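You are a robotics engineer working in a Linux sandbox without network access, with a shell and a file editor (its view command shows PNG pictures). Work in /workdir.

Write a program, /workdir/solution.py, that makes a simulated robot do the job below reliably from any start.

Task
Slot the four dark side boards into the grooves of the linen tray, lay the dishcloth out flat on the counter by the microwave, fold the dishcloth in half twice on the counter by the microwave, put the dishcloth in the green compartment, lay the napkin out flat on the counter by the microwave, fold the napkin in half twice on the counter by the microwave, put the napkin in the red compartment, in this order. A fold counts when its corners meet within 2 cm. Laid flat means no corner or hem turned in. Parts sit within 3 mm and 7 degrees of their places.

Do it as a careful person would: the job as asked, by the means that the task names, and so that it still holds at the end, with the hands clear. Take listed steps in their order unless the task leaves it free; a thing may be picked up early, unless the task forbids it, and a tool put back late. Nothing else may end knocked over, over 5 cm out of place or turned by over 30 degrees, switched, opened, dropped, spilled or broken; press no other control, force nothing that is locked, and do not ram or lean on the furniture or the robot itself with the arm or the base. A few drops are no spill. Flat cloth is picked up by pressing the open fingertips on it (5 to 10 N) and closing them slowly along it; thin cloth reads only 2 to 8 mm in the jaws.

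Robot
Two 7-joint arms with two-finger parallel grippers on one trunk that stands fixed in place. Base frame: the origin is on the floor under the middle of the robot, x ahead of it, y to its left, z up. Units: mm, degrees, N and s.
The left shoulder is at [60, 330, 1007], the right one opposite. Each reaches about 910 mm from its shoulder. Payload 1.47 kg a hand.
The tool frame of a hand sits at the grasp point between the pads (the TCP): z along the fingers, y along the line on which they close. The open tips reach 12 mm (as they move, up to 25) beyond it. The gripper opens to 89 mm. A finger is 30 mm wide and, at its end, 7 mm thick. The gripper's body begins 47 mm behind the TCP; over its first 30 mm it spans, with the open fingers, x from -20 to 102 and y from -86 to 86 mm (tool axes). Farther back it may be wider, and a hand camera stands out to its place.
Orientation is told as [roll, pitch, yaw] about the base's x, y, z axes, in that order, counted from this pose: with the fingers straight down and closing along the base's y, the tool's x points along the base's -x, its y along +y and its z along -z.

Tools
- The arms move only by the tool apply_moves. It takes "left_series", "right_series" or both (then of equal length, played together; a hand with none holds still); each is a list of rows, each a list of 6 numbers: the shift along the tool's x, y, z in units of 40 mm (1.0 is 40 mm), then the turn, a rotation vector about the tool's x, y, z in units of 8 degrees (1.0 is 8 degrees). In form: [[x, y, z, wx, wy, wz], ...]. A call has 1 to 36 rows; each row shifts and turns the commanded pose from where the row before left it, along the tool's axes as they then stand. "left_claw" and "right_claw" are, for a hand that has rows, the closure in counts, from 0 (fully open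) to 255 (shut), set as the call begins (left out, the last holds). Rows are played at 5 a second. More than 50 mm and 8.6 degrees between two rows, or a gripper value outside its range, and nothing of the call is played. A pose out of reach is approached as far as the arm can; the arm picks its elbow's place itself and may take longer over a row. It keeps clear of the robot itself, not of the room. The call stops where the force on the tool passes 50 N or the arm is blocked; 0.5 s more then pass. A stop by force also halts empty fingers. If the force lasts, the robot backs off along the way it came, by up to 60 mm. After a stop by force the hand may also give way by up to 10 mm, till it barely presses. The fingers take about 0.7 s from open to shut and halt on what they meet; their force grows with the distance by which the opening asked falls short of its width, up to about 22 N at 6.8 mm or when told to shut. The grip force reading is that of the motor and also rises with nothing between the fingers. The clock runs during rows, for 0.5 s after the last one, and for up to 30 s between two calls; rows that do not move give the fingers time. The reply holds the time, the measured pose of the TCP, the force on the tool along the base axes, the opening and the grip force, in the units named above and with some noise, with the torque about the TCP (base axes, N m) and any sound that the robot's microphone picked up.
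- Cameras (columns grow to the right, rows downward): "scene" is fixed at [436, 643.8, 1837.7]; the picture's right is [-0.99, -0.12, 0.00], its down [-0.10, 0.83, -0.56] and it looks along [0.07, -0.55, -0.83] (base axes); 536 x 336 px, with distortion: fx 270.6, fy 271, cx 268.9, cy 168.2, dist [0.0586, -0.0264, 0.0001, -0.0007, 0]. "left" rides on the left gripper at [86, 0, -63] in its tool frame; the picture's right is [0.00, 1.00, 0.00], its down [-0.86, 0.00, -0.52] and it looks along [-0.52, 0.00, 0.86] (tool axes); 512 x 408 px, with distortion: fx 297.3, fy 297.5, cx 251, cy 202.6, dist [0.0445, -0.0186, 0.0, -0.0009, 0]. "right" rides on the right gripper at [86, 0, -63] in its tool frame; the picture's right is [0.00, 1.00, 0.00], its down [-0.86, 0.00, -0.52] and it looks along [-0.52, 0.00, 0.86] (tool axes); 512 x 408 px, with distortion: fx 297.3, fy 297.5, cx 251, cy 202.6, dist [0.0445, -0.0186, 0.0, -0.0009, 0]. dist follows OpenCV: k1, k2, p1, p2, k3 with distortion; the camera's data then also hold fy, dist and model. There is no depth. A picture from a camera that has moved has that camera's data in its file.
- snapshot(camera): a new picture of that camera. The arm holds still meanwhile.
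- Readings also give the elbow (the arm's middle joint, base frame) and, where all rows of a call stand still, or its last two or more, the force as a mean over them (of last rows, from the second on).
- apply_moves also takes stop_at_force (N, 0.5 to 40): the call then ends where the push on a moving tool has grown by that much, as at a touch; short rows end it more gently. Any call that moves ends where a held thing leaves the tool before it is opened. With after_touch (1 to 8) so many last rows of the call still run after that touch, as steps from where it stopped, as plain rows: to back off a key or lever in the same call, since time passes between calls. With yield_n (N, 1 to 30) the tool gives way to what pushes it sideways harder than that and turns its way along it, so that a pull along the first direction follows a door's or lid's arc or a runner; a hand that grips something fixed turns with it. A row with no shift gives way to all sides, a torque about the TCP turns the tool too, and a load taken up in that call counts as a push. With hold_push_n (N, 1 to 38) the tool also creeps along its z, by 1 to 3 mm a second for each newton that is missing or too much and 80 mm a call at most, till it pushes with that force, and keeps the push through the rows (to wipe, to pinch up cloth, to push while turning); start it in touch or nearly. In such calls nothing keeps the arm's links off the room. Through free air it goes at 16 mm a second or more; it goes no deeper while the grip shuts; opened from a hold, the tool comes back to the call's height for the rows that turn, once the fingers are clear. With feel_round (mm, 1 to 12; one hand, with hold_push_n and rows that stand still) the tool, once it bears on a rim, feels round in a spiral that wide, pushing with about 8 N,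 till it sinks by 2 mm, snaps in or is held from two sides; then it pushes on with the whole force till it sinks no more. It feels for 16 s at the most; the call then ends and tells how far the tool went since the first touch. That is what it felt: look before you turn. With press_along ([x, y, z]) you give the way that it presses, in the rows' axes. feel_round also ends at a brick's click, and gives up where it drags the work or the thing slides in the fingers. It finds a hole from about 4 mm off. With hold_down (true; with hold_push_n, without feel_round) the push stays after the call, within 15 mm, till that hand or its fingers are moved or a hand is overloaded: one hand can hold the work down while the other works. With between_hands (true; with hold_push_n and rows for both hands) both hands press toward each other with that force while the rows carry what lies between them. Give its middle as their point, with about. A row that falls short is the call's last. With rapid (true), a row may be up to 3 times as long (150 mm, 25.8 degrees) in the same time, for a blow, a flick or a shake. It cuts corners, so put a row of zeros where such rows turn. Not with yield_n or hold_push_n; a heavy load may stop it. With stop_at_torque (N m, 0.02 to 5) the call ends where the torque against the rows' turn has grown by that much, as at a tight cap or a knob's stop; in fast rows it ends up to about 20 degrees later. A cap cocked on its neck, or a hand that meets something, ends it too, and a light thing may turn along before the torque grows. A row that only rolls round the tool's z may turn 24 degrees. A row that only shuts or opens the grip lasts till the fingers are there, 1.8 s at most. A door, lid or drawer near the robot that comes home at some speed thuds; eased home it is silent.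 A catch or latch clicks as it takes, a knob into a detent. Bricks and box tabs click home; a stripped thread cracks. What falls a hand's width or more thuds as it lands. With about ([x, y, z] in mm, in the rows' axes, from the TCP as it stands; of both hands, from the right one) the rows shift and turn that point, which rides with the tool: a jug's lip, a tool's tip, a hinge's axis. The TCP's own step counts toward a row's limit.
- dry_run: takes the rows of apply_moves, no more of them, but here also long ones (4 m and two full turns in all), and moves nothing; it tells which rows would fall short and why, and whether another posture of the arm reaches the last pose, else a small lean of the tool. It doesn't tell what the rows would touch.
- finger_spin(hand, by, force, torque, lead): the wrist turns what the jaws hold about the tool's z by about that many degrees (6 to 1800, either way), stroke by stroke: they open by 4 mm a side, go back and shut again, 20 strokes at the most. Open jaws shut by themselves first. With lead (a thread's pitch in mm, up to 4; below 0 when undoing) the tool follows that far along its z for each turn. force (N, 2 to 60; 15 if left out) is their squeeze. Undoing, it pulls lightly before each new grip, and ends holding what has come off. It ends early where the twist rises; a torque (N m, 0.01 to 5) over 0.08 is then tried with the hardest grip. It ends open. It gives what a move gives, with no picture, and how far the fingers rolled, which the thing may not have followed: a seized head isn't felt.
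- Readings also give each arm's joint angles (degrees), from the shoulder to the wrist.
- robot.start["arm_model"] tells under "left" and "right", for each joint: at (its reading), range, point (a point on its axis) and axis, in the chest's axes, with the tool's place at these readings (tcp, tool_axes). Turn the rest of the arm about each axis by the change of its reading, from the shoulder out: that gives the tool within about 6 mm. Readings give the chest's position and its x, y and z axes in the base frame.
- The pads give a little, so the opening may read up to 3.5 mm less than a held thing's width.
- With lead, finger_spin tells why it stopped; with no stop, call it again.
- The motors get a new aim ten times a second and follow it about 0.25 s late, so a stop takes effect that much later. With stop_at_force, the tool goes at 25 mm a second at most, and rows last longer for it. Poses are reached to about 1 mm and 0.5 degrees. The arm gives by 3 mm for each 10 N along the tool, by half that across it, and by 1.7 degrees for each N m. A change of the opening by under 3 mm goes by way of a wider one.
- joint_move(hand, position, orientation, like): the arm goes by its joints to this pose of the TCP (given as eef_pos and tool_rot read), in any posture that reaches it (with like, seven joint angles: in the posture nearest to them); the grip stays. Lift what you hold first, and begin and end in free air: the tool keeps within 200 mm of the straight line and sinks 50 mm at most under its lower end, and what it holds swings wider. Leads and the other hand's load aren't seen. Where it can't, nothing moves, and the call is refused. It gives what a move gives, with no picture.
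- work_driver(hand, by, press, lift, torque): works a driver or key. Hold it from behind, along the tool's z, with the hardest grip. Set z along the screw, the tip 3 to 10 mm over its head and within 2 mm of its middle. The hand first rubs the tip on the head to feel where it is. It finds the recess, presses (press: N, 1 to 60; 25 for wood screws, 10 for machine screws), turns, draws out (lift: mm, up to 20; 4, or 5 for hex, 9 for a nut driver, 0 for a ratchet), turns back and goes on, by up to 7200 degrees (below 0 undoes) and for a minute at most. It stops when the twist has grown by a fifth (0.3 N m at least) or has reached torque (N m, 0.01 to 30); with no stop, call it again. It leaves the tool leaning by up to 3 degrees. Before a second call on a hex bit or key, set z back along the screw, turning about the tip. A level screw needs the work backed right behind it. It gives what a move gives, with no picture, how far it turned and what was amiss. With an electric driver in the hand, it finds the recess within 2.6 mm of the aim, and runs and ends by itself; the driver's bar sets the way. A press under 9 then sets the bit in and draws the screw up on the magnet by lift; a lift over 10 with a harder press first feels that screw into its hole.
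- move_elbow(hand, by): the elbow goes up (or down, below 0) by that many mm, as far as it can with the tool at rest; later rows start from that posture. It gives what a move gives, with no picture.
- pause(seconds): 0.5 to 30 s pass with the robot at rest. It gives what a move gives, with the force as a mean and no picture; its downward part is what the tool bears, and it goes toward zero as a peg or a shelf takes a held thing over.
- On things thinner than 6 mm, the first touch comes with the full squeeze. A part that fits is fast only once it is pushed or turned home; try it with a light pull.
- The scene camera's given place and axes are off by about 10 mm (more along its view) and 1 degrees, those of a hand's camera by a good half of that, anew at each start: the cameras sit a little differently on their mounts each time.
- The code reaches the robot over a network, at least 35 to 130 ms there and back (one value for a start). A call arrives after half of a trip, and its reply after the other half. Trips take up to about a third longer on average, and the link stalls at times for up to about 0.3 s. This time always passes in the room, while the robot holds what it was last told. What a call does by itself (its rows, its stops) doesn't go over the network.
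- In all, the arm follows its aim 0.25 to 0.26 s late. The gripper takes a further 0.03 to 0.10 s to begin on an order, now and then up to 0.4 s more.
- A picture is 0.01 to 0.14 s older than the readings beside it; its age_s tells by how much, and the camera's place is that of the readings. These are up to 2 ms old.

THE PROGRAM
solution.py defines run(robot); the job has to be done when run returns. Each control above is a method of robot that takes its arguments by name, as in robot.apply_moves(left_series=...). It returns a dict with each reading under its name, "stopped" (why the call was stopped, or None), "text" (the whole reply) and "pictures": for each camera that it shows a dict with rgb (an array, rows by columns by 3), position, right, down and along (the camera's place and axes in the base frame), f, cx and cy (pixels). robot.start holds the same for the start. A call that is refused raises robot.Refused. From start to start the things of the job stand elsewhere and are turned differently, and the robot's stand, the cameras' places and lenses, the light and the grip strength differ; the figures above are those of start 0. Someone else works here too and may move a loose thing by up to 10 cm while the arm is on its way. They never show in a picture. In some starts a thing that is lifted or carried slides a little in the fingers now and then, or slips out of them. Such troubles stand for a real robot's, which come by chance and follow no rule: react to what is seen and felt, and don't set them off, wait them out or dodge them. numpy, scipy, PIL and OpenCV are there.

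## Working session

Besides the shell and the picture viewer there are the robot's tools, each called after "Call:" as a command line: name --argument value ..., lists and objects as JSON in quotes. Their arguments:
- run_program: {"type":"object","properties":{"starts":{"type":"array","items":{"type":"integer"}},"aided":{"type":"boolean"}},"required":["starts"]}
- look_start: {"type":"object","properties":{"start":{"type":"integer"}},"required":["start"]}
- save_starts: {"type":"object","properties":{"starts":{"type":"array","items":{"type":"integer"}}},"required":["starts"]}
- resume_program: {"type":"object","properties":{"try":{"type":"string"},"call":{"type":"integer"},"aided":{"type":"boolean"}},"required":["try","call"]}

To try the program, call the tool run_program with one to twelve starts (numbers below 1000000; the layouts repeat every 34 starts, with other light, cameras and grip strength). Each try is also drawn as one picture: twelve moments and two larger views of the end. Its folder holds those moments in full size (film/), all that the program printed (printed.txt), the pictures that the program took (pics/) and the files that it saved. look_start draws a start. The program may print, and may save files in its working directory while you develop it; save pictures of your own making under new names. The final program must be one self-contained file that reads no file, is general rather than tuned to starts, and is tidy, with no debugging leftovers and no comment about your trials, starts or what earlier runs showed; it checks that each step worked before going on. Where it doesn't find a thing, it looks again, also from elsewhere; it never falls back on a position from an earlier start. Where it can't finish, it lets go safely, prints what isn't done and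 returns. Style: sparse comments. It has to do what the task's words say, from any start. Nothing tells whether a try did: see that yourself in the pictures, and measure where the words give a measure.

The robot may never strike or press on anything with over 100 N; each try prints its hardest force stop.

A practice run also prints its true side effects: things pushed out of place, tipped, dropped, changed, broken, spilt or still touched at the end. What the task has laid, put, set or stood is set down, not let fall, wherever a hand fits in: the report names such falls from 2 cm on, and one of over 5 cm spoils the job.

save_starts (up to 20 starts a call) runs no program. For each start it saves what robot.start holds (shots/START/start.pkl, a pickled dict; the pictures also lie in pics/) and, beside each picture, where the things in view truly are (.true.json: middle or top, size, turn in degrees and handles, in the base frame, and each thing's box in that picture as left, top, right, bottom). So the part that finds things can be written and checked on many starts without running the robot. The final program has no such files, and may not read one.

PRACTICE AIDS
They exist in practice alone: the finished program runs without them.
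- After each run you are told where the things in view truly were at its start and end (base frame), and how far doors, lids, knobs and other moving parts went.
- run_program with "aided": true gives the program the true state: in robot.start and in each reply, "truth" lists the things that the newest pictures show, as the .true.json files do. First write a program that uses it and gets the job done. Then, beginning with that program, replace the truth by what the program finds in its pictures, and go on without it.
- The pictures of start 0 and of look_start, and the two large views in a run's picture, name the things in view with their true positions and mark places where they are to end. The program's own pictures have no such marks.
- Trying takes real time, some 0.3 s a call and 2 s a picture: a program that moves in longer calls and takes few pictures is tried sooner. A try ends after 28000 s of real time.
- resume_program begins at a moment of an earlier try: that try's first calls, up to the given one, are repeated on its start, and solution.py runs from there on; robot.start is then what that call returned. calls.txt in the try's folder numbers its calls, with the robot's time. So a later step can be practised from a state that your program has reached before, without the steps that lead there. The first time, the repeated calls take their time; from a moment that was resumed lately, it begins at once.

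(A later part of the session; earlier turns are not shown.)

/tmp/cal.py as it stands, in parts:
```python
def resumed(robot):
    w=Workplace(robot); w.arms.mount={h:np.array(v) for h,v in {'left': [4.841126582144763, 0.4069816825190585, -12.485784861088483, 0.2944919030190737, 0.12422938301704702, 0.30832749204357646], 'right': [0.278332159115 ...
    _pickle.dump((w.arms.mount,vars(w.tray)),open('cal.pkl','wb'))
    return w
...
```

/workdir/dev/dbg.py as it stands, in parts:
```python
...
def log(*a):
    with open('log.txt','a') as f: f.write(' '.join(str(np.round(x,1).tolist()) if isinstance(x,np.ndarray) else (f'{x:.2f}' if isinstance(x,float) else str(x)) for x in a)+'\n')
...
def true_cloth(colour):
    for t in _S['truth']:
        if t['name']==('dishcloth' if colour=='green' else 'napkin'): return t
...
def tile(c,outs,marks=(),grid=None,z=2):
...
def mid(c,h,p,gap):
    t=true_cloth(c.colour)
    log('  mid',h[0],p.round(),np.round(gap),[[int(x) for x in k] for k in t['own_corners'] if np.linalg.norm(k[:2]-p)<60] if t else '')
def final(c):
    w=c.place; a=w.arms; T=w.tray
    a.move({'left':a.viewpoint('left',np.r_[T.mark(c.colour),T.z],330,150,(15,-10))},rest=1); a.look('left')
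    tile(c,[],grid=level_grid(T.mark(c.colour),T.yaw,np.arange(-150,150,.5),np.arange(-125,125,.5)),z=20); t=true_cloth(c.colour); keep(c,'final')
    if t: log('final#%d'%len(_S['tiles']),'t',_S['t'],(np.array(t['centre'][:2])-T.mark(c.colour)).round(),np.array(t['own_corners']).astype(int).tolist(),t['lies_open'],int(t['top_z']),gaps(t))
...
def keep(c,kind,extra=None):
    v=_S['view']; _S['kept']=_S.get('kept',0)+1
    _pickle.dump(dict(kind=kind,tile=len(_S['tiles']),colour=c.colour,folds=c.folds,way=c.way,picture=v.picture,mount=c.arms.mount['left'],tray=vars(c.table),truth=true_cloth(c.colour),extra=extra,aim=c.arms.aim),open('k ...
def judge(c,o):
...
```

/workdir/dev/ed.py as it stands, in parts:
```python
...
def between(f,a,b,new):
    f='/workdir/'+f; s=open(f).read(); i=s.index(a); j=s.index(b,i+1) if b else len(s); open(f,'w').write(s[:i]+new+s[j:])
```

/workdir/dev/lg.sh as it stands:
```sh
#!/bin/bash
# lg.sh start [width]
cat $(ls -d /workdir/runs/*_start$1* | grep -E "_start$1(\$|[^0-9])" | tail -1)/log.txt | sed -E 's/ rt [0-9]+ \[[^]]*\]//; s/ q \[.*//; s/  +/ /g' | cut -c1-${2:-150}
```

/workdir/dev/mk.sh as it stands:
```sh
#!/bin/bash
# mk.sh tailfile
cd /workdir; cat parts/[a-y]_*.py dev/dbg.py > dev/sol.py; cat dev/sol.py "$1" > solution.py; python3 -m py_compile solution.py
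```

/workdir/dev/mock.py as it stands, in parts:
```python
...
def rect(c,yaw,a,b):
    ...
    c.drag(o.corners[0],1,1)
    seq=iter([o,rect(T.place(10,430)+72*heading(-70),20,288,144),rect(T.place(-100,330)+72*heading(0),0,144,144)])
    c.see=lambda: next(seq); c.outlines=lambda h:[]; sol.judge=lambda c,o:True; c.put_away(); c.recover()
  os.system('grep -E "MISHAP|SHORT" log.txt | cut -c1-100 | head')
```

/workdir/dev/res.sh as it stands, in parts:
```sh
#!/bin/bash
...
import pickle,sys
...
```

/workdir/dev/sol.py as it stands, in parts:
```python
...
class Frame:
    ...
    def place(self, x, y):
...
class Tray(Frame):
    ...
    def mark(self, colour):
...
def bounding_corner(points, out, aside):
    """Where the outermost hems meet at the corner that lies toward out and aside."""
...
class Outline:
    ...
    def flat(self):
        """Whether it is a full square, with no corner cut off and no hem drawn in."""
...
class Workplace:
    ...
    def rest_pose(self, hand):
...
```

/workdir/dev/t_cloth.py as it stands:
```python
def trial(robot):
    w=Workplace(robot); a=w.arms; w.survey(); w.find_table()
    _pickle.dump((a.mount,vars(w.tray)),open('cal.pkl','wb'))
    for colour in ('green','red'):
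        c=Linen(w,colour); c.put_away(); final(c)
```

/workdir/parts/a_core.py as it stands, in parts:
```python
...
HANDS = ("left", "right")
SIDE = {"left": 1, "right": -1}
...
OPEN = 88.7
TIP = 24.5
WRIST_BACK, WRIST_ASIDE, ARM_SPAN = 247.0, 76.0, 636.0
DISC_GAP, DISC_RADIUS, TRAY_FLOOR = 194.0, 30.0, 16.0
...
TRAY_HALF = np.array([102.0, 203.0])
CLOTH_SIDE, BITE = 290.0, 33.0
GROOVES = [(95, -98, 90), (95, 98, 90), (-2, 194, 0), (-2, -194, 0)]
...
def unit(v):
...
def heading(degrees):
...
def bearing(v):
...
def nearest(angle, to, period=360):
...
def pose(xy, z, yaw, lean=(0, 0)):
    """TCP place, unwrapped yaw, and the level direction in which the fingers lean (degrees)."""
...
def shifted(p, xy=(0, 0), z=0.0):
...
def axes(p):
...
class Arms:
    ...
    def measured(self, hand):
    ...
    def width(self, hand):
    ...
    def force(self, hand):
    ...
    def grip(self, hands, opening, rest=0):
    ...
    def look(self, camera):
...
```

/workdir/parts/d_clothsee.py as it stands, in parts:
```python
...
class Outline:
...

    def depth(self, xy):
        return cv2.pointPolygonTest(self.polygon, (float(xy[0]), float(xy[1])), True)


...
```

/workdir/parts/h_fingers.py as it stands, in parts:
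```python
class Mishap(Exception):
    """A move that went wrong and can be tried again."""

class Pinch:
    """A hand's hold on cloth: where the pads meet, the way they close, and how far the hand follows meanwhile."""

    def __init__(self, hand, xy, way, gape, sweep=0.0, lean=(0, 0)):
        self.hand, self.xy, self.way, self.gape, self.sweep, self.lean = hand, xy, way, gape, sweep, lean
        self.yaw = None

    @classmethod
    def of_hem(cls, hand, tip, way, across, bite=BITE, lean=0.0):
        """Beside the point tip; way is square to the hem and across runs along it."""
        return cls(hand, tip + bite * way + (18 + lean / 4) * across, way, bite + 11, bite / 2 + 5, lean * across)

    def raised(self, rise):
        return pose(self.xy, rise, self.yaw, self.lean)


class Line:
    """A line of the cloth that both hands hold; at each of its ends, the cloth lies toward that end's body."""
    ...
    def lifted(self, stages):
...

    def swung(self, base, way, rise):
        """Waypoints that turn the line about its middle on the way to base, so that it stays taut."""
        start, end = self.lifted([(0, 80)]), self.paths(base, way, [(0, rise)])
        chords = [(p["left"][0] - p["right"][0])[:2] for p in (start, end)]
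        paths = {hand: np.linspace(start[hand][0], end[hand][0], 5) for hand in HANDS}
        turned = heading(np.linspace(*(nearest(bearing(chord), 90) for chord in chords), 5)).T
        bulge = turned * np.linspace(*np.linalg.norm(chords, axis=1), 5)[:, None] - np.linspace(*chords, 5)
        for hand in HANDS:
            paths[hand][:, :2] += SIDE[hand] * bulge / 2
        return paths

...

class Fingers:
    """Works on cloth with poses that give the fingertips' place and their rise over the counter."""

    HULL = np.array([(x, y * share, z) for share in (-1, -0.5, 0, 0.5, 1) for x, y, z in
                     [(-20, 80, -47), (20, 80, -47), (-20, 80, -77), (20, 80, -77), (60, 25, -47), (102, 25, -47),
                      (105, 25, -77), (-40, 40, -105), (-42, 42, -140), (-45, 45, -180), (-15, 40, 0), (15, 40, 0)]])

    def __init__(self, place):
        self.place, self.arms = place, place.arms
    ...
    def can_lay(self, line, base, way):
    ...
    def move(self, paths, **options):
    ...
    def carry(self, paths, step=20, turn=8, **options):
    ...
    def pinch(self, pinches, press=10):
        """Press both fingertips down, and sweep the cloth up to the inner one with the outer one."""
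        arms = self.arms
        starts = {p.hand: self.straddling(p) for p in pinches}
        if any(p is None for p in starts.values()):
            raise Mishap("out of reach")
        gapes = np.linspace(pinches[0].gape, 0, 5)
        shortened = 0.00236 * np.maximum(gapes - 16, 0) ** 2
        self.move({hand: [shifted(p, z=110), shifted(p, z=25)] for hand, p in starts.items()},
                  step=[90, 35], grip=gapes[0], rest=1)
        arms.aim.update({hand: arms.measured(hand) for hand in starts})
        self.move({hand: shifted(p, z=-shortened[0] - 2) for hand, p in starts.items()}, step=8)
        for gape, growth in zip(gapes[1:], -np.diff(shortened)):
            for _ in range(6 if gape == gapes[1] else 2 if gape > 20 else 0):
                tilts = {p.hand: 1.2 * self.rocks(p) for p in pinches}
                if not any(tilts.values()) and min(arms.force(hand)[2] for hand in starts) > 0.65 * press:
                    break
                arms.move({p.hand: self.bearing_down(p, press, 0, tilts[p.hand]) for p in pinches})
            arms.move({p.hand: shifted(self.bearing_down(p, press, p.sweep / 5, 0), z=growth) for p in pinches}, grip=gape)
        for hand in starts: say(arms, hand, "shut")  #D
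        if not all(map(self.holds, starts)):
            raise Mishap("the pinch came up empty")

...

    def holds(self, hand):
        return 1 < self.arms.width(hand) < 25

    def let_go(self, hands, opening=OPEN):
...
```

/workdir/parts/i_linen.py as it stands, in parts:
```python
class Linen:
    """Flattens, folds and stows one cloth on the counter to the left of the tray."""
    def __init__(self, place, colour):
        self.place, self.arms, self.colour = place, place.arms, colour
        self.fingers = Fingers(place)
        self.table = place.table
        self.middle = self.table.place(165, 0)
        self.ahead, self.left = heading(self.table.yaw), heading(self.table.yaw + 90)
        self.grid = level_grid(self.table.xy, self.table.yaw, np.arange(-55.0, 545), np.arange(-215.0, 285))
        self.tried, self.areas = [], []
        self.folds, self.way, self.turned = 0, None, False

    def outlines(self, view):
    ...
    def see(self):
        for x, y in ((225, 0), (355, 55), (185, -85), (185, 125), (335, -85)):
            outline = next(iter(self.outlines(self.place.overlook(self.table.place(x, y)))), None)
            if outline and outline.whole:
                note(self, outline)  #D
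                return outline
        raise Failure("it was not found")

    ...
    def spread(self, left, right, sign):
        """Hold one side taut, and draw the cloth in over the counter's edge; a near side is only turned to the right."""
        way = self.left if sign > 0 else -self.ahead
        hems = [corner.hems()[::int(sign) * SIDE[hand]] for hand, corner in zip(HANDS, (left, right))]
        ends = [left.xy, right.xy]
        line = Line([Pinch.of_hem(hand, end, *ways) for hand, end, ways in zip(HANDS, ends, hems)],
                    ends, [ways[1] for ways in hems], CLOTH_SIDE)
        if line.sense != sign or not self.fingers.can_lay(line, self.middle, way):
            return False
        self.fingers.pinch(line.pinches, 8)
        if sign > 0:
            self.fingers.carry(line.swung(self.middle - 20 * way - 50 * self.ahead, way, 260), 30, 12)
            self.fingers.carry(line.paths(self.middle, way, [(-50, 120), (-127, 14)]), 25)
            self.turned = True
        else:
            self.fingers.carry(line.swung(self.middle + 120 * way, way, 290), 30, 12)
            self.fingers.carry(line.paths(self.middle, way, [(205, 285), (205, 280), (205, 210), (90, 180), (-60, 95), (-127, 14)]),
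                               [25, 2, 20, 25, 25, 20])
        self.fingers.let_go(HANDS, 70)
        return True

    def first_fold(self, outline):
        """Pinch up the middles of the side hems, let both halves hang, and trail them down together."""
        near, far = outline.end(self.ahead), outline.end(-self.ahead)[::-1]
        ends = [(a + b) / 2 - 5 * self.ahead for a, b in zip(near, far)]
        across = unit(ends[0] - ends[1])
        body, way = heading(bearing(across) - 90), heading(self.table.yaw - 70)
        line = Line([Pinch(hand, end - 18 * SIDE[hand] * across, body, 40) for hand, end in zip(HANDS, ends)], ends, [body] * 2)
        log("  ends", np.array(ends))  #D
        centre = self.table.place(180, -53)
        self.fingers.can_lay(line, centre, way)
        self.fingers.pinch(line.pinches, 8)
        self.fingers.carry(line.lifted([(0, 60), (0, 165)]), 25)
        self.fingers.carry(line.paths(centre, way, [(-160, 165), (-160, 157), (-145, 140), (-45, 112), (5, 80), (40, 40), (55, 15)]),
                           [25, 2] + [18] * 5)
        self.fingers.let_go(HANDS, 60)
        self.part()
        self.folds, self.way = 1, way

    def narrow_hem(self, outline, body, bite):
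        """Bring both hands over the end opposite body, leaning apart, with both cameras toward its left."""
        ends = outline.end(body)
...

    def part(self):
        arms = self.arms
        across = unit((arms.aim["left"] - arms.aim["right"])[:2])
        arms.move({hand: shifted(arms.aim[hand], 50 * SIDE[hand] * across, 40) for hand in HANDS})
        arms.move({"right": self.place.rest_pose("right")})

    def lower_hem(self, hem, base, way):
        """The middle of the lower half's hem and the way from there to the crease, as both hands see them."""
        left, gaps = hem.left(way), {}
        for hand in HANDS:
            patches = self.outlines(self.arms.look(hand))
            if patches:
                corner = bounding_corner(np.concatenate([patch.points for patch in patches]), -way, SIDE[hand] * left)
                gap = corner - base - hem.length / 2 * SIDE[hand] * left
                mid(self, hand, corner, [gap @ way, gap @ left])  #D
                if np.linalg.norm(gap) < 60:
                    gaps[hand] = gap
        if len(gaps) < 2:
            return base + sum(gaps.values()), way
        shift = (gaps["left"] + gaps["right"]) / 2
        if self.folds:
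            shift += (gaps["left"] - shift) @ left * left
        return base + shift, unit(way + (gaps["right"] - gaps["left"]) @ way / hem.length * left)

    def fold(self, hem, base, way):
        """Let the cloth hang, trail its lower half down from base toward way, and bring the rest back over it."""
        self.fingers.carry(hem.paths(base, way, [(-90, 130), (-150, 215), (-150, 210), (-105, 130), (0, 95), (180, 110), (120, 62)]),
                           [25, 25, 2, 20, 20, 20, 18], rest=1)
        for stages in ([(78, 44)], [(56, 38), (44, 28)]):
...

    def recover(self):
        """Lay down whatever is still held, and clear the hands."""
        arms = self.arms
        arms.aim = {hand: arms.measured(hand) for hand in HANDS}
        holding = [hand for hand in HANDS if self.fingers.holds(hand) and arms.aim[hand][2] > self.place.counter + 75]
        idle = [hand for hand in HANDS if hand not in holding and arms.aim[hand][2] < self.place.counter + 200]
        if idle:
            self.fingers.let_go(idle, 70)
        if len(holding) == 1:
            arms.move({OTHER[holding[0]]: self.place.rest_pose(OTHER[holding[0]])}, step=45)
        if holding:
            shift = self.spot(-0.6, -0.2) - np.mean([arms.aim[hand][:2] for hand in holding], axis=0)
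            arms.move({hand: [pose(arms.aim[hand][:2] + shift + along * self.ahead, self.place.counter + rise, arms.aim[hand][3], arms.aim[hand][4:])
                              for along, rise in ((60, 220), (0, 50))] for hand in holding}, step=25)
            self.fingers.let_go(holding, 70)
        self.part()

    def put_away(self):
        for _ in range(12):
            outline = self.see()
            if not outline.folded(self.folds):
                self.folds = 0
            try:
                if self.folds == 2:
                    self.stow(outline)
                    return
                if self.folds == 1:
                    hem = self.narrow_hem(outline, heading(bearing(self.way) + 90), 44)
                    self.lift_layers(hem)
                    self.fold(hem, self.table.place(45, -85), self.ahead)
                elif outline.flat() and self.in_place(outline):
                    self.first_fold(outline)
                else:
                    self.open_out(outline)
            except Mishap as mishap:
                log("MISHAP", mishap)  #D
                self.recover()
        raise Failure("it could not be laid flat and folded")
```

View /workdir/dev/v.png

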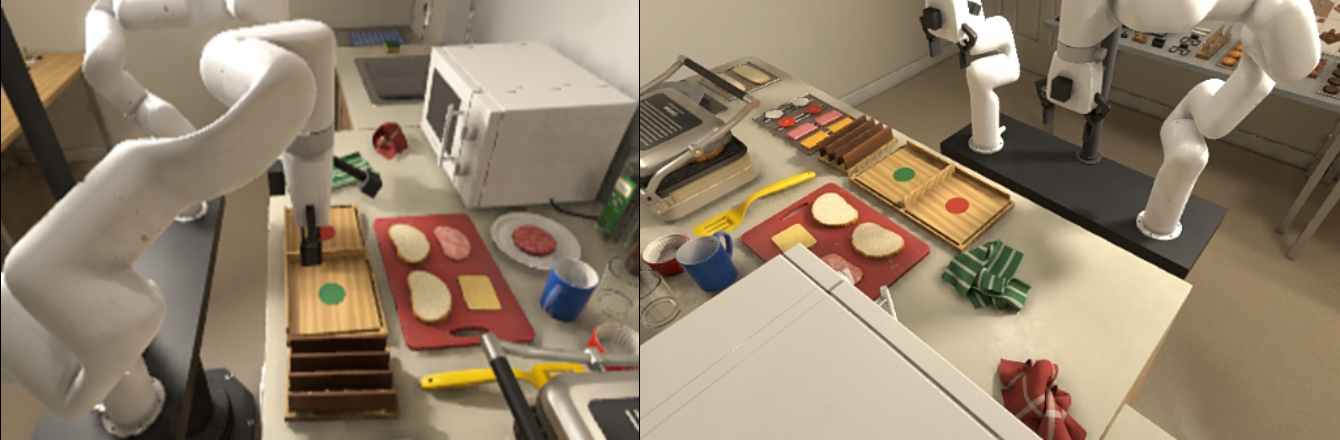

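```bash
cd /workdir && cp parts/i_linen.py dev/i_linen_037.py && python3 - <<'E'
import sys; sys.path.insert(0,'dev'); from ed import *
f='parts/h_fingers.py'
sub(f,'''class Fingers:''','''class Clamp:
    """The left hand's flat hold on a hem: how deep, how far from its left corner, and with what lean."""

    def __init__(self, depth, inset, lean):
        self.depth, self.inset, self.lean = depth, inset, lean

    def paths(self, corner, way, stages):
        """Waypoints for stages, each a shift toward way, a rise and a share of the lean."""
        base = corner + self.depth * way - self.inset * heading(bearing(way) + 90)
        return {"left": [pose(base + along * way, rise, bearing(way) + 270, share * self.lean * way)
                         for along, rise, share in stages]}


class Fingers:''')
sub(f,'''    def holds(self''','''    def scoop(self, root, way, overhang, inset):
        """Lift a hem that overhangs the counter's edge at root with one finger, and shut the other on it."""
        def wrist(lean):
            return np.r_[root, self.place.counter] - (WRIST_BACK + TIP) * axes(pose(root, 0, 0, lean * way))[:, 2]

        lean = next(lean for lean in range(45, 0, -1) if np.linalg.norm(wrist(lean) - self.arms.shoulder["left"]) > 180)
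        along, across, depth = heading(lean - 90), heading(lean), min(overhang - 5, 32)

        def lifting(slope, gape, back=0, up=0):
            lower = (overhang + 1) * heading(180 - slope) + depth * along + (-back, up)
            ahead, rise = lower + gape / 2 * across + shortening(gape) * along
            return pose(root + ahead * way, rise, bearing(way) + 270, lean * way)

        self.move({"left": [pose(root + 30 * way, 130, bearing(way) + 270), lifting(0, 72, 25, 45)]}, step=70, grip=72)
        self.move({"left": [lifting(-30, 72, 25, 5), lifting(-30, 72)]}, step=12, rest=1)
        watch(self, "under")  #D
        self.move({"left": [lifting(slope, 72) for slope in range(-20, 41, 10)]})
        watch(self, "raised")  #D
        for gape in (48, 28, 12, 0):
            self.move({"left": lifting(90 - lean, gape)}, grip=gape)
        watch(self, "shut")  #D
        if not self.holds("left"):
            raise Mishap("the hem was missed")
        return Clamp(depth, inset, lean)

    def holds(self''')
sub(f,"shortened = 0.00236 * np.maximum(gapes - 16, 0) ** 2","shortened = shortening(gapes)")
sub(f,'''class Pinch:''','''def shortening(gape):
    """How far the fingertips draw back as they open."""
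    return 0.00236 * np.maximum(gape - 16, 0) ** 2


class Pinch:''')
f='parts/i_linen.py'
between(f,'    def first_fold','    def part(','''    def first_fold(self, outline):
        """Pinch up the middles of the side hems, let both halves hang, and trail them down together."""
        near, far = outline.end(self.ahead), outline.end(-self.ahead)[::-1]
        ends = [outline.nearest(a + (CLOTH_SIDE / 2 - 8) * unit(b - a)) for a, b in zip(near, far)]
        across = unit(ends[0] - ends[1])
        body, way = heading(bearing(across) - 90), -self.left
        line = Line([Pinch(hand, end - 18 * SIDE[hand] * across, body, 40) for hand, end in zip(HANDS, ends)], ends, [body] * 2)
        log("  ends", np.array(ends))  #D
        centre = self.table.place(line.length / 2 - OVERHANG + 4, -95)
        self.fingers.can_lay(line, centre, way)
        self.fingers.pinch(line.pinches, 8)
        self.fingers.carry(line.lifted([(0, 60), (0, 165)]), 25)
        self.fingers.carry(line.swung(centre - 160 * way, way, 165, 165), 25, 12)
        self.fingers.carry(line.paths(centre, way, [(-160, 157), (-145, 140), (-45, 112), (5, 80), (40, 40), (55, 15)]),
                           [2] + [18] * 5)
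        self.fingers.let_go(HANDS, 45)
        self.part()
        self.folds = 1

''')
between(f,'    def lower_hem','    def recover(','''    def take_hem(self, outline):
        """Grip all layers of the near hem; None if the cloth first had to be pushed out over the edge."""
        left, right = outline.end(self.ahead)
        way = heading(bearing(left - right) - 90)
        hem = left + 55 * unit(right - left) - 4 * way
        overhang = (self.table.xy - hem) @ self.ahead / (way @ self.ahead)
        log("  hem", left, right, float(overhang))  #D
        if overhang < OVERHANG - 10:
            self.push_out(outline, OVERHANG - overhang)
            return None
        return self.fingers.scoop(hem + overhang * way, way, overhang, 55)

    def push_out(self, outline, distance):
        back = np.mean(outline.end(-self.ahead), axis=0)
        start, end = (pose(back + along * self.ahead, 3 - shortening(OPEN), self.table.yaw + 180) for along in (27, 14 - distance))
        self.fingers.move({"left": [shifted(start, z=70), start, end, shifted(end, 8 * self.ahead), shifted(end, 15 * self.ahead, 80)]},
                          step=[70, 20, 8, 8, 30], grip=OPEN)

    def second_fold(self, clamp):
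        """Draw the strip's lower half in over the edge, and bring the held end back over it."""
        corner, way = self.table.place(40, -5), self.ahead
        self.fingers.carry(clamp.paths(corner, way, [(-110, 120, 0.3), (-165, 225, 0), (-165, 220, 0), (-125, 135, 0), (-20, 95, -0.4),
                                                     (178, 110, -0.4), (90, 70, 0)]), [25, 25, 2, 20, 20, 20, 18], rest=1)
        watch(self.fingers, "trailed")  #D
        patches = self.outlines(self.arms.look("left"))
        if patches:
            points = np.concatenate([patch.points for patch in patches])
            left, right = (bounding_corner(points, -way, side * self.left) for side in (1, -1))
            mid(self, "l", left, left - corner); mid(self, "r", right, right - corner); tile(self, patches, [left, right]); keep(self, "mid")  #D
            if np.linalg.norm(left - corner) < 50:
                corner = left
                if abs((left - right) @ way) < 30:
                    way = heading(bearing(left - right) - 90)
        self.fingers.carry(clamp.paths(corner, way, [(35, 42, 0.7), (2, 22, 1)]), 15, rest=1)
        self.unclamp(way)
        self.folds = 2

    def unclamp(self, way):
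        arms = self.arms
        watch(self.fingers, "laid")  #D
        arms.grip(["left"], 26)
        arms.move({"left": [shifted(arms.aim["left"], -back * way, up) for back, up in ((25, 10), (35, 35), (0, 120))]},
                  step=[8, 12, 40])
        watch(self.fingers, "left")  #D

    def stow(self, clamp):
        """Carry the folded cloth by all four hems, and trail it down into its compartment."""
        arms, tray = self.arms, self.place.tray
        way = heading(tray.yaw)
        corner = tray.mark(self.colour) - 72 * way + 70 * heading(tray.yaw + 90)
        self.fingers.carry({"left": pose(arms.aim["left"][:2] + 50 * way, 190, arms.aim["left"][3])})
        stages = np.array([(40, 175, 0), (105, 160, 0), (105, 152, 0), (105, 112, 0.2), (80, 98, 0.4), (35, 62, 0.6), (3, 28, 0.7)])
        self.fingers.carry(clamp.paths(corner, way, stages + (0, TRAY_FLOOR, 0)), [25, 20, 2] + [15] * 4)
        self.unclamp(way)

''')
between(f,'                if self.folds == 2:','                elif outline.flat()','''                if self.folds:
                    clamp = self.take_hem(outline)
                    if clamp and self.folds == 2:
                        self.stow(clamp)
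                        return
                    if clamp:
                        self.second_fold(clamp)
''')
sub(f,"line.swung(self.middle - 20 * way - 50 * self.ahead, way, 260)","line.swung(self.middle - 20 * way - 50 * self.ahead, way, 80, 260)")
sub(f,"line.swung(self.middle + 120 * way, way, 290)","line.swung(self.middle + 120 * way, way, 80, 290)")
sub(f,"for x, y in ((225, 0), (355, 55)","for x, y in ((120, -70) if self.folds else (225, 0), (355, 55)")
sub(f,"np.arange(-55.0, 545)","np.arange(-75.0, 545)")
f='parts/h_fingers.py'
sub(f,"def swung(self, base, way, rise):","def swung(self, base, way, low, high):")
sub(f,"self.lifted([(0, 80)]), self.paths(base, way, [(0, rise)])","self.lifted([(0, low)]), self.paths(base, way, [(0, high)])")
sub('parts/a_core.py',"CLOTH_SIDE, BITE = 290.0, 33.0","CLOTH_SIDE, BITE, OVERHANG = 290.0, 33.0, 33.0")
open('dev/dbg.py','a').write('''def watch(f,tag):
    if not _S.get('watch'): return
    a=f.arms; T=f.place.table
    if tag=='under':
        p=pose((0,0),0,-90,(0,88)); p[:3]=np.r_[T.place(-25,-330),T.z+150]-axes(p)@[86,0,-63]; a.move({'right':p},step=60)
    v=a.look('right'); _S['w']=_S.get('w',0)+1; im=v.rgb[...,::-1].copy(); cv2.putText(im,tag,(5,45),0,0.8,(255,0,255),2); cv2.imwrite('w%02d.jpg'%_S['w'],im)
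    t=true_cloth(_S.get('colour','green')); log('  w',tag,t and np.array(t['own_corners']).astype(int).tolist(),a.width('left'),a.force('left'),a.measured('left').round())
    if tag=='shut' and _S['w']>4: a.move({'right':f.place.rest_pose('right')}); _S['watch']=0
''')
open('dev/t_e14.py','w').write('''def trial(robot):
    _S['watch']=1; w=resumed(robot); c=Linen(w,'green'); c.first_fold(c.see())
    for _ in range(5):
        k=c.take_hem(c.see())
        if k and c.folds==2: c.stow(k); break
        if k: c.second_fold(k)
    final(c)
''')
between('dev/mock.py',"    seq=iter(","    c.see=lambda","    F=w.table; seq=iter([o,rect(F.place(113,-78),0,286,144),rect(F.place(112,-78),3,144,144),rect(F.place(42,-78),3,144,144)])\n")
E
dev/mk.sh dev/t_cloth.py; python3 dev/mock.py | grep -v spread | cut -c1-100; dev/res.sh dev/t_e14.py 037_start33; grep -n "snapshot" runs/037_start33/calls.txt | sed -n 13,20p
```

```text
(0, 0)
28:28 25.9 s snapshot
30:30 27.2 s snapshot
43:43 44.2 s snapshot
59:59 75.4 s snapshot
74:74 108.0 s snapshot
82:82 122.2 s snapshot
90:90 137.4 s snapshot
98:98 150.8 s snapshotTraceback (most recent call last):
  File "/workdir/dev/mock.py", line 40, in <module>
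    c.see=lambda: next(seq); c.outlines=lambda h:[]; sol.judge=lambda c,o:True; c.put_away(); c.recover()
                                                                                ~~~~~~~~~~^^
  File "/workdir/dev/sol.py", line 1213, in put_away
    self.first_fold(outline)
    ~~~~~~~~~~~~~~~^^^^^^^^^
  File "/workdir/dev/sol.py", line 1105, in first_fold
    ends = [outline.nearest(a + (CLOTH_SIDE / 2 - 8) * unit(b - a)) for a, b in zip(near, far)]
            ^^^^^^^^^^^^^^^
AttributeError: 'Outline' object has no attribute 'nearest'
```

```bash
cd /workdir && python3 - <<'E'
import sys; sys.path.insert(0,'dev'); from ed import *
sub('parts/d_clothsee.py','''    def depth(''','''    def nearest(self, xy):
        return self.points[np.argmin(np.linalg.norm(self.points - xy, axis=1))]

    def depth(''')
sub('parts/i_linen.py',"CLOTH_SIDE / 2 - 8","CLOTH_SIDE / 2 - 9")
E
dev/mk.sh dev/t_cloth.py; python3 dev/mock.py | grep -v spread | cut -c1-100; dev/res.sh dev/t_e14.py 037_start33
```

```text
(0, 0)
(50, 50)
(0, 100)
(-50, -50)
(-50, 50)
```

Call:
resume_program --try "037_start33" --call 59 --aided true

```text
start 33: the program ran to its end; ended at 145 s after 35 calls; force stops 0; side effects: none; picture: runs/039_start33/film.png
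truly, at the start (base frame, mm): side board middle [516.0, -280.0, 942.0], turned 2.0 degrees; side board middle [517.0, -314.0, 942.0], turned 2.0 degrees; side board middle [518.0, -348.0, 942.0], turned 2.0 degrees; side board middle [520.0, -382.0, 942.0], turned 2.0 degrees; dishcloth middle [631.0, 250.0, 929.0], its own corners [[591.0, 343.0, 929.0], [698.0, 279.0, 911.0], [693.0, 246.0, 920.0], [516.0, 271.0, 911.0]], 26% lying open; counter by the microwave top [630.0, 350.0, 910.0], turned -90.0 degrees; green compartment top [502.0, -142.0, 926.0], turned -90.0 degrees; napkin middle [775.0, 493.0, 933.0], its own corners [[786.0, 469.0, 911.0], [751.0, 388.0, 913.0], [796.0, 424.0, 911.0], [776.0, 577.0, 911.0]], 20% lying open; red compartment top [502.0, 52.0, 926.0], turned -90.0 degrees; linen tray middle [505.0, -45.0, 933.0], turned -90.0 degrees
truly, at the end (base frame, mm): side board middle [516.0, -280.0, 942.0], turned 2.0 degrees; side board middle [517.0, -314.0, 942.0], turned 2.0 degrees; side board middle [518.0, -348.0, 942.0], turned 2.0 degrees; side board middle [520.0, -382.0, 942.0], turned 2.0 degrees; dishcloth middle [393.0, 278.0, 876.0], its own corners [[503.0, 344.0, 911.0], [378.0, 333.0, 771.0], [378.0, 339.0, 770.0], [490.0, 346.0, 915.0]], 29% lying open; counter by the microwave top [630.0, 350.0, 910.0], turned -90.0 degrees; green compartment top [502.0, -142.0, 926.0], turned -90.0 degrees; napkin middle [775.0, 493.0, 933.0], its own corners [[786.0, 469.0, 911.0], [751.0, 388.0, 913.0], [796.0, 424.0, 911.0], [776.0, 577.0, 911.0]], 20% lying open; red compartment top [502.0, 52.0, 926.0], turned -90.0 degrees; slotted rack middle [518.0, -331.0, 918.0], turned -88.0 degrees; linen tray middle [505.0, -45.0,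 933.0], turned -90.0 degrees; cheddar strip middle [457.0, -472.0, 920.0], turned -2.0 degrees; cheddar strip middle [553.0, -472.0, 920.0], turned 2.0 degrees; ham strip middle [457.0, -544.0, 921.0], turned -2.0 degrees; ham strip middle [553.0, -544.0, 921.0], turned 2.0 degrees; filling tray middle [505.0, -580.0, 914.0], turned -90.0 degrees
truly, parts that move: left cabinet drawer slides from 0 (shut) to 475 (open) mm: 0 at the start, 0 to 0 on the way, 0 at the end; middle cabinet drawer slides from 0 (shut) to 475 (open) mm: 0 at the start, 0 to 0 on the way, 0 at the end; microwave door turns from 0 (shut) to 100 (open) degrees: 0 at the start, 0 to 0 on the way, 0 at the end; microwave timer dial turns from 0 (shut) to 300 (open) degrees: 0 at the start, 0 to 0 on the way, 0 at the end; microwave power dial turns from 0 (shut) to 180 (open) degrees: 180 at the start, 180 to 180 on the way, 180 at the end
```

```bash
cd /workdir; dev/lg.sh 33 170 | grep -v "^shut"; d=$(ls -d runs/*_start33 | tail -1); cat dev/mont.py | head -12; python3 dev/mont.py 5 0.62 $d/w*.jpg
```

```text
see#1 t 76.70 75425 [[661, 506, 929], [669, 239, 911], [394, 223, 911], [393, 507, 911]] 0.97 929 
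 ends [[525.9, 506.4], [533.0, 230.4]]
see#2 t 113.20 36304 [[608, 341, 911], [339, 337, 884], [338, 343, 885], [606, 345, 912]] 0.49 921 GAP2 4 6
 hem [350.2, 341.4] [344.1, 199.3] 15.86
see#3 t 119.50 33607 [[596, 341, 911], [348, 337, 870], [348, 344, 870], [594, 345, 913]] 0.45 921 GAP2 4 7
 hem [354.5, 343.4] [353.8, 201.3] 9.44
see#4 t 125.80 31252 [[582, 343, 911], [352, 338, 856], [351, 345, 856], [580, 345, 913]] 0.42 921 GAP2 3 7
 hem [356.5, 343.4] [357.8, 202.4] 6.62
see#5 t 132.00 27134 [[555, 340, 911], [357, 339, 827], [356, 346, 826], [552, 342, 915]] 0.38 923 GAP2 5 7
 hem [358.1, 343.6] [358.5, 202.2] 5.42
see#6 t 138.60 23063 [[529, 340, 911], [360, 339, 798], [360, 346, 797], [523, 344, 915]] 0.34 923 GAP2 7 8
 hem [358.1, 345.6] [358.4, 203.6] 5.43
SHORT [476.0, -119.0, 1169.0, 150.0, 15.0, -10.0] l t 145.30 F [-0.2, -0.8, 0.2] w 88.80 0.10
final#7 t 145.30 [-112.0, 420.0] [[503, 344, 911], [378, 333, 771], [378, 339, 770], [490, 346, 915]] 0.29 924 
import sys,cv2,numpy as np,glob,os
# mont.py cols scale files...
cols=int(sys.argv[1]); sc=float(sys.argv[2]); fs=sys.argv[3:]
ims=[]
for f in fs:
    a=cv2.imread(f); a=cv2.resize(a,None,fx=sc,fy=sc,interpolation=cv2.INTER_CUBIC if sc>1 else cv2.INTER_AREA)
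    cv2.putText(a,os.path.basename(f)[:-4],(4,14),0,0.5,(0,0,0),3);cv2.putText(a,os.path.basename(f)[:-4],(4,14),0,0.5,(0,255,255),1)
    ims.append(a)
H=max(a.shape[0] for a in ims);W=max(a.shape[1] for a in ims)
rows=(len(ims)+cols-1)//cols
m=np.zeros((rows*H,cols*W,3),np.uint8)
for i,a in enumerate(ims): m[i//cols*H:i//cols*H+a.shape[0],i%cols*W:i%cols*W+a.shape[1]]=a[ WARN:0@0.015] global loadsave.cpp:275 findDecoder imread_('runs/039_start33/w*.jpg'): can't open/read file: check file path/integrity
Traceback (most recent call last):
  File "/workdir/dev/mont.py", line 6, in <module>
    a=cv2.imread(f); a=cv2.resize(a,None,fx=sc,fy=sc,interpolation=cv2.INTER_CUBIC if sc>1 else cv2.INTER_AREA)
                       ~~~~~~~~~~^^^^^^^^^^^^^^^^^^^^^^^^^^^^^^^^^^^^^^^^^^^^^^^^^^^^^^^^^^^^^^^^^^^^^^^^^^^^^^
cv2.error: OpenCV(4.12.0) /io/opencv/modules/imgproc/src/resize.cpp:4208: error: (-215:Assertion failed) !ssize.empty() in function 'resize'
```

View /workdir/dev/v.png

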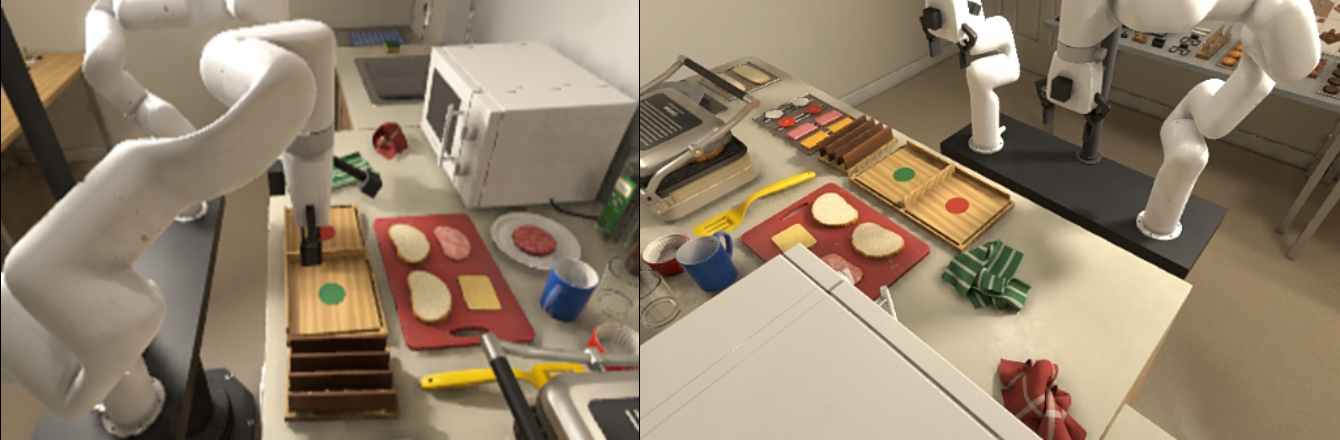

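```bash
cd /workdir && python3 - <<'E'
import sys; sys.path.insert(0,'dev'); from ed import *
f='parts/i_linen.py'
between(f,'    def take_hem','    def push_out','''    def take_hem(self, outline):
        """Push the folded cloth out over the edge, and grip all layers of its near hem."""
        def inland(side):
            return (np.mean(outline.end(side * self.ahead), axis=0) - self.table.xy) @ self.ahead

        if inland(1) > -5:
            self.length = inland(-1) - inland(1) + 3
        for _ in range(3):
            overhang = self.length - inland(-1)
            if overhang > OVERHANG - 4:
                break
            self.push_out(outline, OVERHANG - overhang)
            outline = self.see()
        on_edge = outline.points[np.abs((outline.points - self.table.xy) @ self.ahead - 5) < 10]
        root = self.table.place(0, ((on_edge - self.table.xy) @ self.left).max() - 55)
        log("  hem", root, float(overhang))  #D
        return self.fingers.scoop(root, self.ahead, np.clip(overhang, 20, 36), 55)

''')
sub(f,"line.length / 2 - OVERHANG + 4","line.length / 2 + 15")
sub(f,"self.folds, self.way, self.turned = 0, None, False","self.folds, self.length, self.turned = 0, None, False")
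sub(f,"self.folds = 1\n","self.folds, self.length = 1, CLOTH_SIDE - 8\n")
sub(f,"self.folds = 2\n","self.folds, self.length = 2, CLOTH_SIDE / 2 - 5\n")
sub('dev/dbg.py',"way=c.way,","")
sub('parts/a_core.py',"33.0, 33.0","33.0, 27.0")
f='parts/h_fingers.py'
sub(f,"[lifting(-30, 72, 25, 5), lifting(-30, 72)]","[lifting(-40, 76, 28, 3), lifting(-40, 76)]")
sub(f,"lifting(slope, 72) for slope in range(-20, 41, 10)","lifting(slope, 76) for slope in range(-30, 41, 10)")
sub(f,"lifting(0, 72, 25, 45)]}, step=70, grip=72","lifting(0, 76, 25, 45)]}, step=70, grip=76")
sub('dev/dbg.py',"330,150,(15,-10)","300,130,(20,-25)")
between('dev/mock.py',"    F=w.table; seq","    c.see=lambda","    F=w.table; seq=iter([o,rect(F.place(160,-78),0,286,144),rect(F.place(118,-78),0,286,144),rect(F.place(112,-78),3,144,144),rect(F.place(47,-78),3,144,144)])\n")
between('parts/i_linen.py','                if self.folds:\n                    clamp','                elif outline.flat()','''                if self.folds == 2:
                    self.stow(self.take_hem(outline))
                    return
                if self.folds == 1:
                    self.second_fold(self.take_hem(outline))
''')
open('dev/t_e14.py','w').write('''def trial(robot):
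    _S['watch']=1; w=resumed(robot); c=Linen(w,'green'); c.first_fold(c.see())
    c.second_fold(c.take_hem(c.see())); c.stow(c.take_hem(c.see())); final(c)
''')
E
dev/mk.sh dev/t_cloth.py; python3 dev/mock.py | grep -v spread | cut -c1-100; dev/res.sh dev/t_e14.py 037_start33
```

```text
(0, 0)
(50, 50)
(0, 100)
(-50, -50)
(-50, 50)
```

Call:
resume_program --try "037_start33" --call 59 --aided true

```text
start 33: the program ran to its end; ended at 215 s after 73 calls; force stops 0; side effects: none; picture: runs/040_start33/film.png
truly, at the start (base frame, mm): side board middle [516.0, -280.0, 942.0], turned 2.0 degrees; side board middle [517.0, -314.0, 942.0], turned 2.0 degrees; side board middle [518.0, -348.0, 942.0], turned 2.0 degrees; side board middle [520.0, -382.0, 942.0], turned 2.0 degrees; dishcloth middle [631.0, 250.0, 929.0], its own corners [[591.0, 343.0, 929.0], [698.0, 279.0, 911.0], [693.0, 246.0, 920.0], [516.0, 271.0, 911.0]], 26% lying open; counter by the microwave top [630.0, 350.0, 910.0], turned -90.0 degrees; green compartment top [502.0, -142.0, 926.0], turned -90.0 degrees; napkin middle [775.0, 493.0, 933.0], its own corners [[786.0, 469.0, 911.0], [751.0, 388.0, 913.0], [796.0, 424.0, 911.0], [776.0, 577.0, 911.0]], 20% lying open; red compartment top [502.0, 52.0, 926.0], turned -90.0 degrees; linen tray middle [505.0, -45.0, 933.0], turned -90.0 degrees
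truly, at the end (base frame, mm): side board middle [516.0, -280.0, 942.0], turned 2.0 degrees; side board middle [517.0, -314.0, 942.0], turned 2.0 degrees; side board middle [518.0, -348.0, 942.0], turned 2.0 degrees; side board middle [520.0, -382.0, 942.0], turned 2.0 degrees; dishcloth middle [496.0, -142.0, 930.0], its own corners [[419.0, -80.0, 946.0], [445.0, -79.0, 931.0], [442.0, -74.0, 933.0], [421.0, -74.0, 936.0]], 28% lying open; counter by the microwave top [630.0, 350.0, 910.0], turned -90.0 degrees; green compartment top [502.0, -142.0, 926.0], turned -90.0 degrees; napkin middle [775.0, 493.0, 933.0], its own corners [[786.0, 469.0, 911.0], [751.0, 388.0, 913.0], [796.0, 424.0, 911.0], [776.0, 577.0, 911.0]], 20% lying open; red compartment top [502.0, 52.0, 926.0], turned -90.0 degrees; linen tray middle [505.0, -45.0, 933.0], turned -90.0 degrees; slotted rack middle [518.0, -331.0, 918.0], turned -88.0 degrees; cheddar strip middle [457.0, -472.0, 920.0], turned -2.0 degrees; cheddar strip middle [553.0, -472.0, 920.0], turned 2.0 degrees; ham strip middle [457.0, -544.0, 921.0], turned -2.0 degrees; ham strip middle [553.0, -544.0, 921.0], turned 2.0 degrees; bread slice middle [710.0, -13.0, 928.0]
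truly, parts that move: microwave timer dial turns from 0 (shut) to 300 (open) degrees: 0 at the start, 0 to 0 on the way, 0 at the end; microwave power dial turns from 0 (shut) to 180 (open) degrees: 180 at the start, 180 to 180 on the way, 180 at the end; microwave door turns from 0 (shut) to 100 (open) degrees: 0 at the start, 0 to 0 on the way, 0 at the end; left cabinet drawer slides from 0 (shut) to 475 (open) mm: 0 at the start, 0 to 0 on the way, 0 at the end
```

```bash
cd /workdir; dev/lg.sh 33 170 | grep -v "^shut"; d=$(ls -d runs/*_start33 | tail -1); python3 dev/mont.py 5 0.62 $d/w*.jpg
```

```text
see#1 t 76.50 75336 [[661, 506, 929], [669, 239, 911], [394, 223, 911], [393, 507, 911]] 0.97 929 
 ends [[526.5, 505.4], [533.1, 230.4]]
SHORT [460.0, -360.0, 1177.0, -180.0, 0.0, 0.0] r t 117.10 F [-0.3, -0.1, 0.2] w 45.20 0.00
see#2 t 119.50 39578 [[654, 338, 911], [370, 336, 911], [367, 345, 911], [651, 345, 913]] 0.49 924 GAP2 7 9
see#3 t 126.20 39336 [[636, 340, 911], [359, 338, 911], [356, 347, 911], [633, 347, 915]] 0.50 924 GAP2 8 9
see#4 t 132.70 39135 [[630, 341, 911], [356, 338, 911], [353, 347, 911], [627, 348, 916]] 0.49 926 GAP2 9 9
see#5 t 138.90 39366 [[631, 340, 911], [356, 338, 911], [353, 347, 911], [630, 346, 914]] 0.49 924 GAP2 6 9
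 hem [359.7, 290.5] 13.85
SHORT [335.0, 100.0, 972.0, -90.0, 0.0, 88.0] r t 147.30 F [0.0, 0.8, 0.0] w 89.00 0.10
 w under [[631, 340, 911], [356, 338, 911], [353, 347, 911], [630, 346, 914]] 76.10 [-0.1, 0.0, 0.0] [370.0, 288.0, 922.0, 270.0, 38.0, 0.0]
 w raised [[631, 340, 911], [356, 338, 911], [353, 347, 911], [630, 346, 914]] 76.10 [-0.8, 0.3, -0.6] [370.0, 289.0, 949.0, 270.0, 38.0, 0.0]
 w shut [[631, 340, 911], [352, 337, 918], [348, 347, 920], [630, 347, 913]] 2.60 [0.5, 0.2, 4.4] [340.0, 289.0, 937.0, 270.0, 38.0, 0.0]
 w trailed [[371, 370, 930], [494, 356, 977], [498, 367, 985], [372, 377, 921]] 1.90 [-0.1, 0.1, 0.0] [503.0, 309.0, 1005.0, 270.0, 0.0, 0.0]
 mid l [380.0, 377.0] [-19.0, 12.0] [[371, 370, 930], [372, 377, 921]]
 mid r [358.0, 234.0] [-42.0, -132.0] []
 w laid [[370, 370, 930], [386, 365, 921], [384, 376, 927], [372, 377, 921]] 1.90 [0.7, 1.1, 0.4] [372.0, 321.0, 951.0, 261.0, 37.0, -6.0]
 w left [[371, 370, 930], [385, 366, 917], [381, 374, 918], [372, 377, 921]] 25.80 [0.0, -0.1, 0.5] [375.0, 323.0, 1072.0, 261.0, 37.0, -6.0]
see#7 t 173.50 20319 [[371, 370, 930], [385, 366, 917], [381, 374, 918], [372, 377, 921]] 0.27 931 GAP4 19
see#8 t 179.70 19932 [[337, 368, 923], [357, 365, 917], [353, 373, 919], [342, 375, 917]] 0.27 931 GAP4 21
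 hem [359.7, 320.5] 25.70
 w under [[337, 368, 923], [357, 365, 917], [353, 373, 919], [342, 375, 917]] 75.60 [-0.1, 0.1, -0.5] [371.0, 320.0, 912.0, 270.0, 37.0, 0.0]
 w raised [[347, 370, 931], [357, 365, 916], [353, 372, 918], [344, 375, 922]] 75.60 [-0.8, -0.4, -0.1] [371.0, 318.0, 948.0, 270.0, 37.0, 0.0]
 w shut [[345, 372, 933], [354, 366, 922], [350, 374, 926], [343, 375, 923]] 4.80 [1.8, -0.1, 8.1] [341.0, 319.0, 938.0, 270.0, 37.0, 0.0]
final#9 t 215.30 [-9.0, -0.0] [[419, -80, 946], [445, -79, 931], [442, -74, 933], [421, -74, 936]] 0.28 946 GAP4 30
```

```bash
cd /workdir && d=runs/040_start33; python3 dev/mont.py 5 0.6 $d/w0[1-9].jpg $d/tile0[679].jpg $d/tile03.jpg
```

```text
(no output)
```

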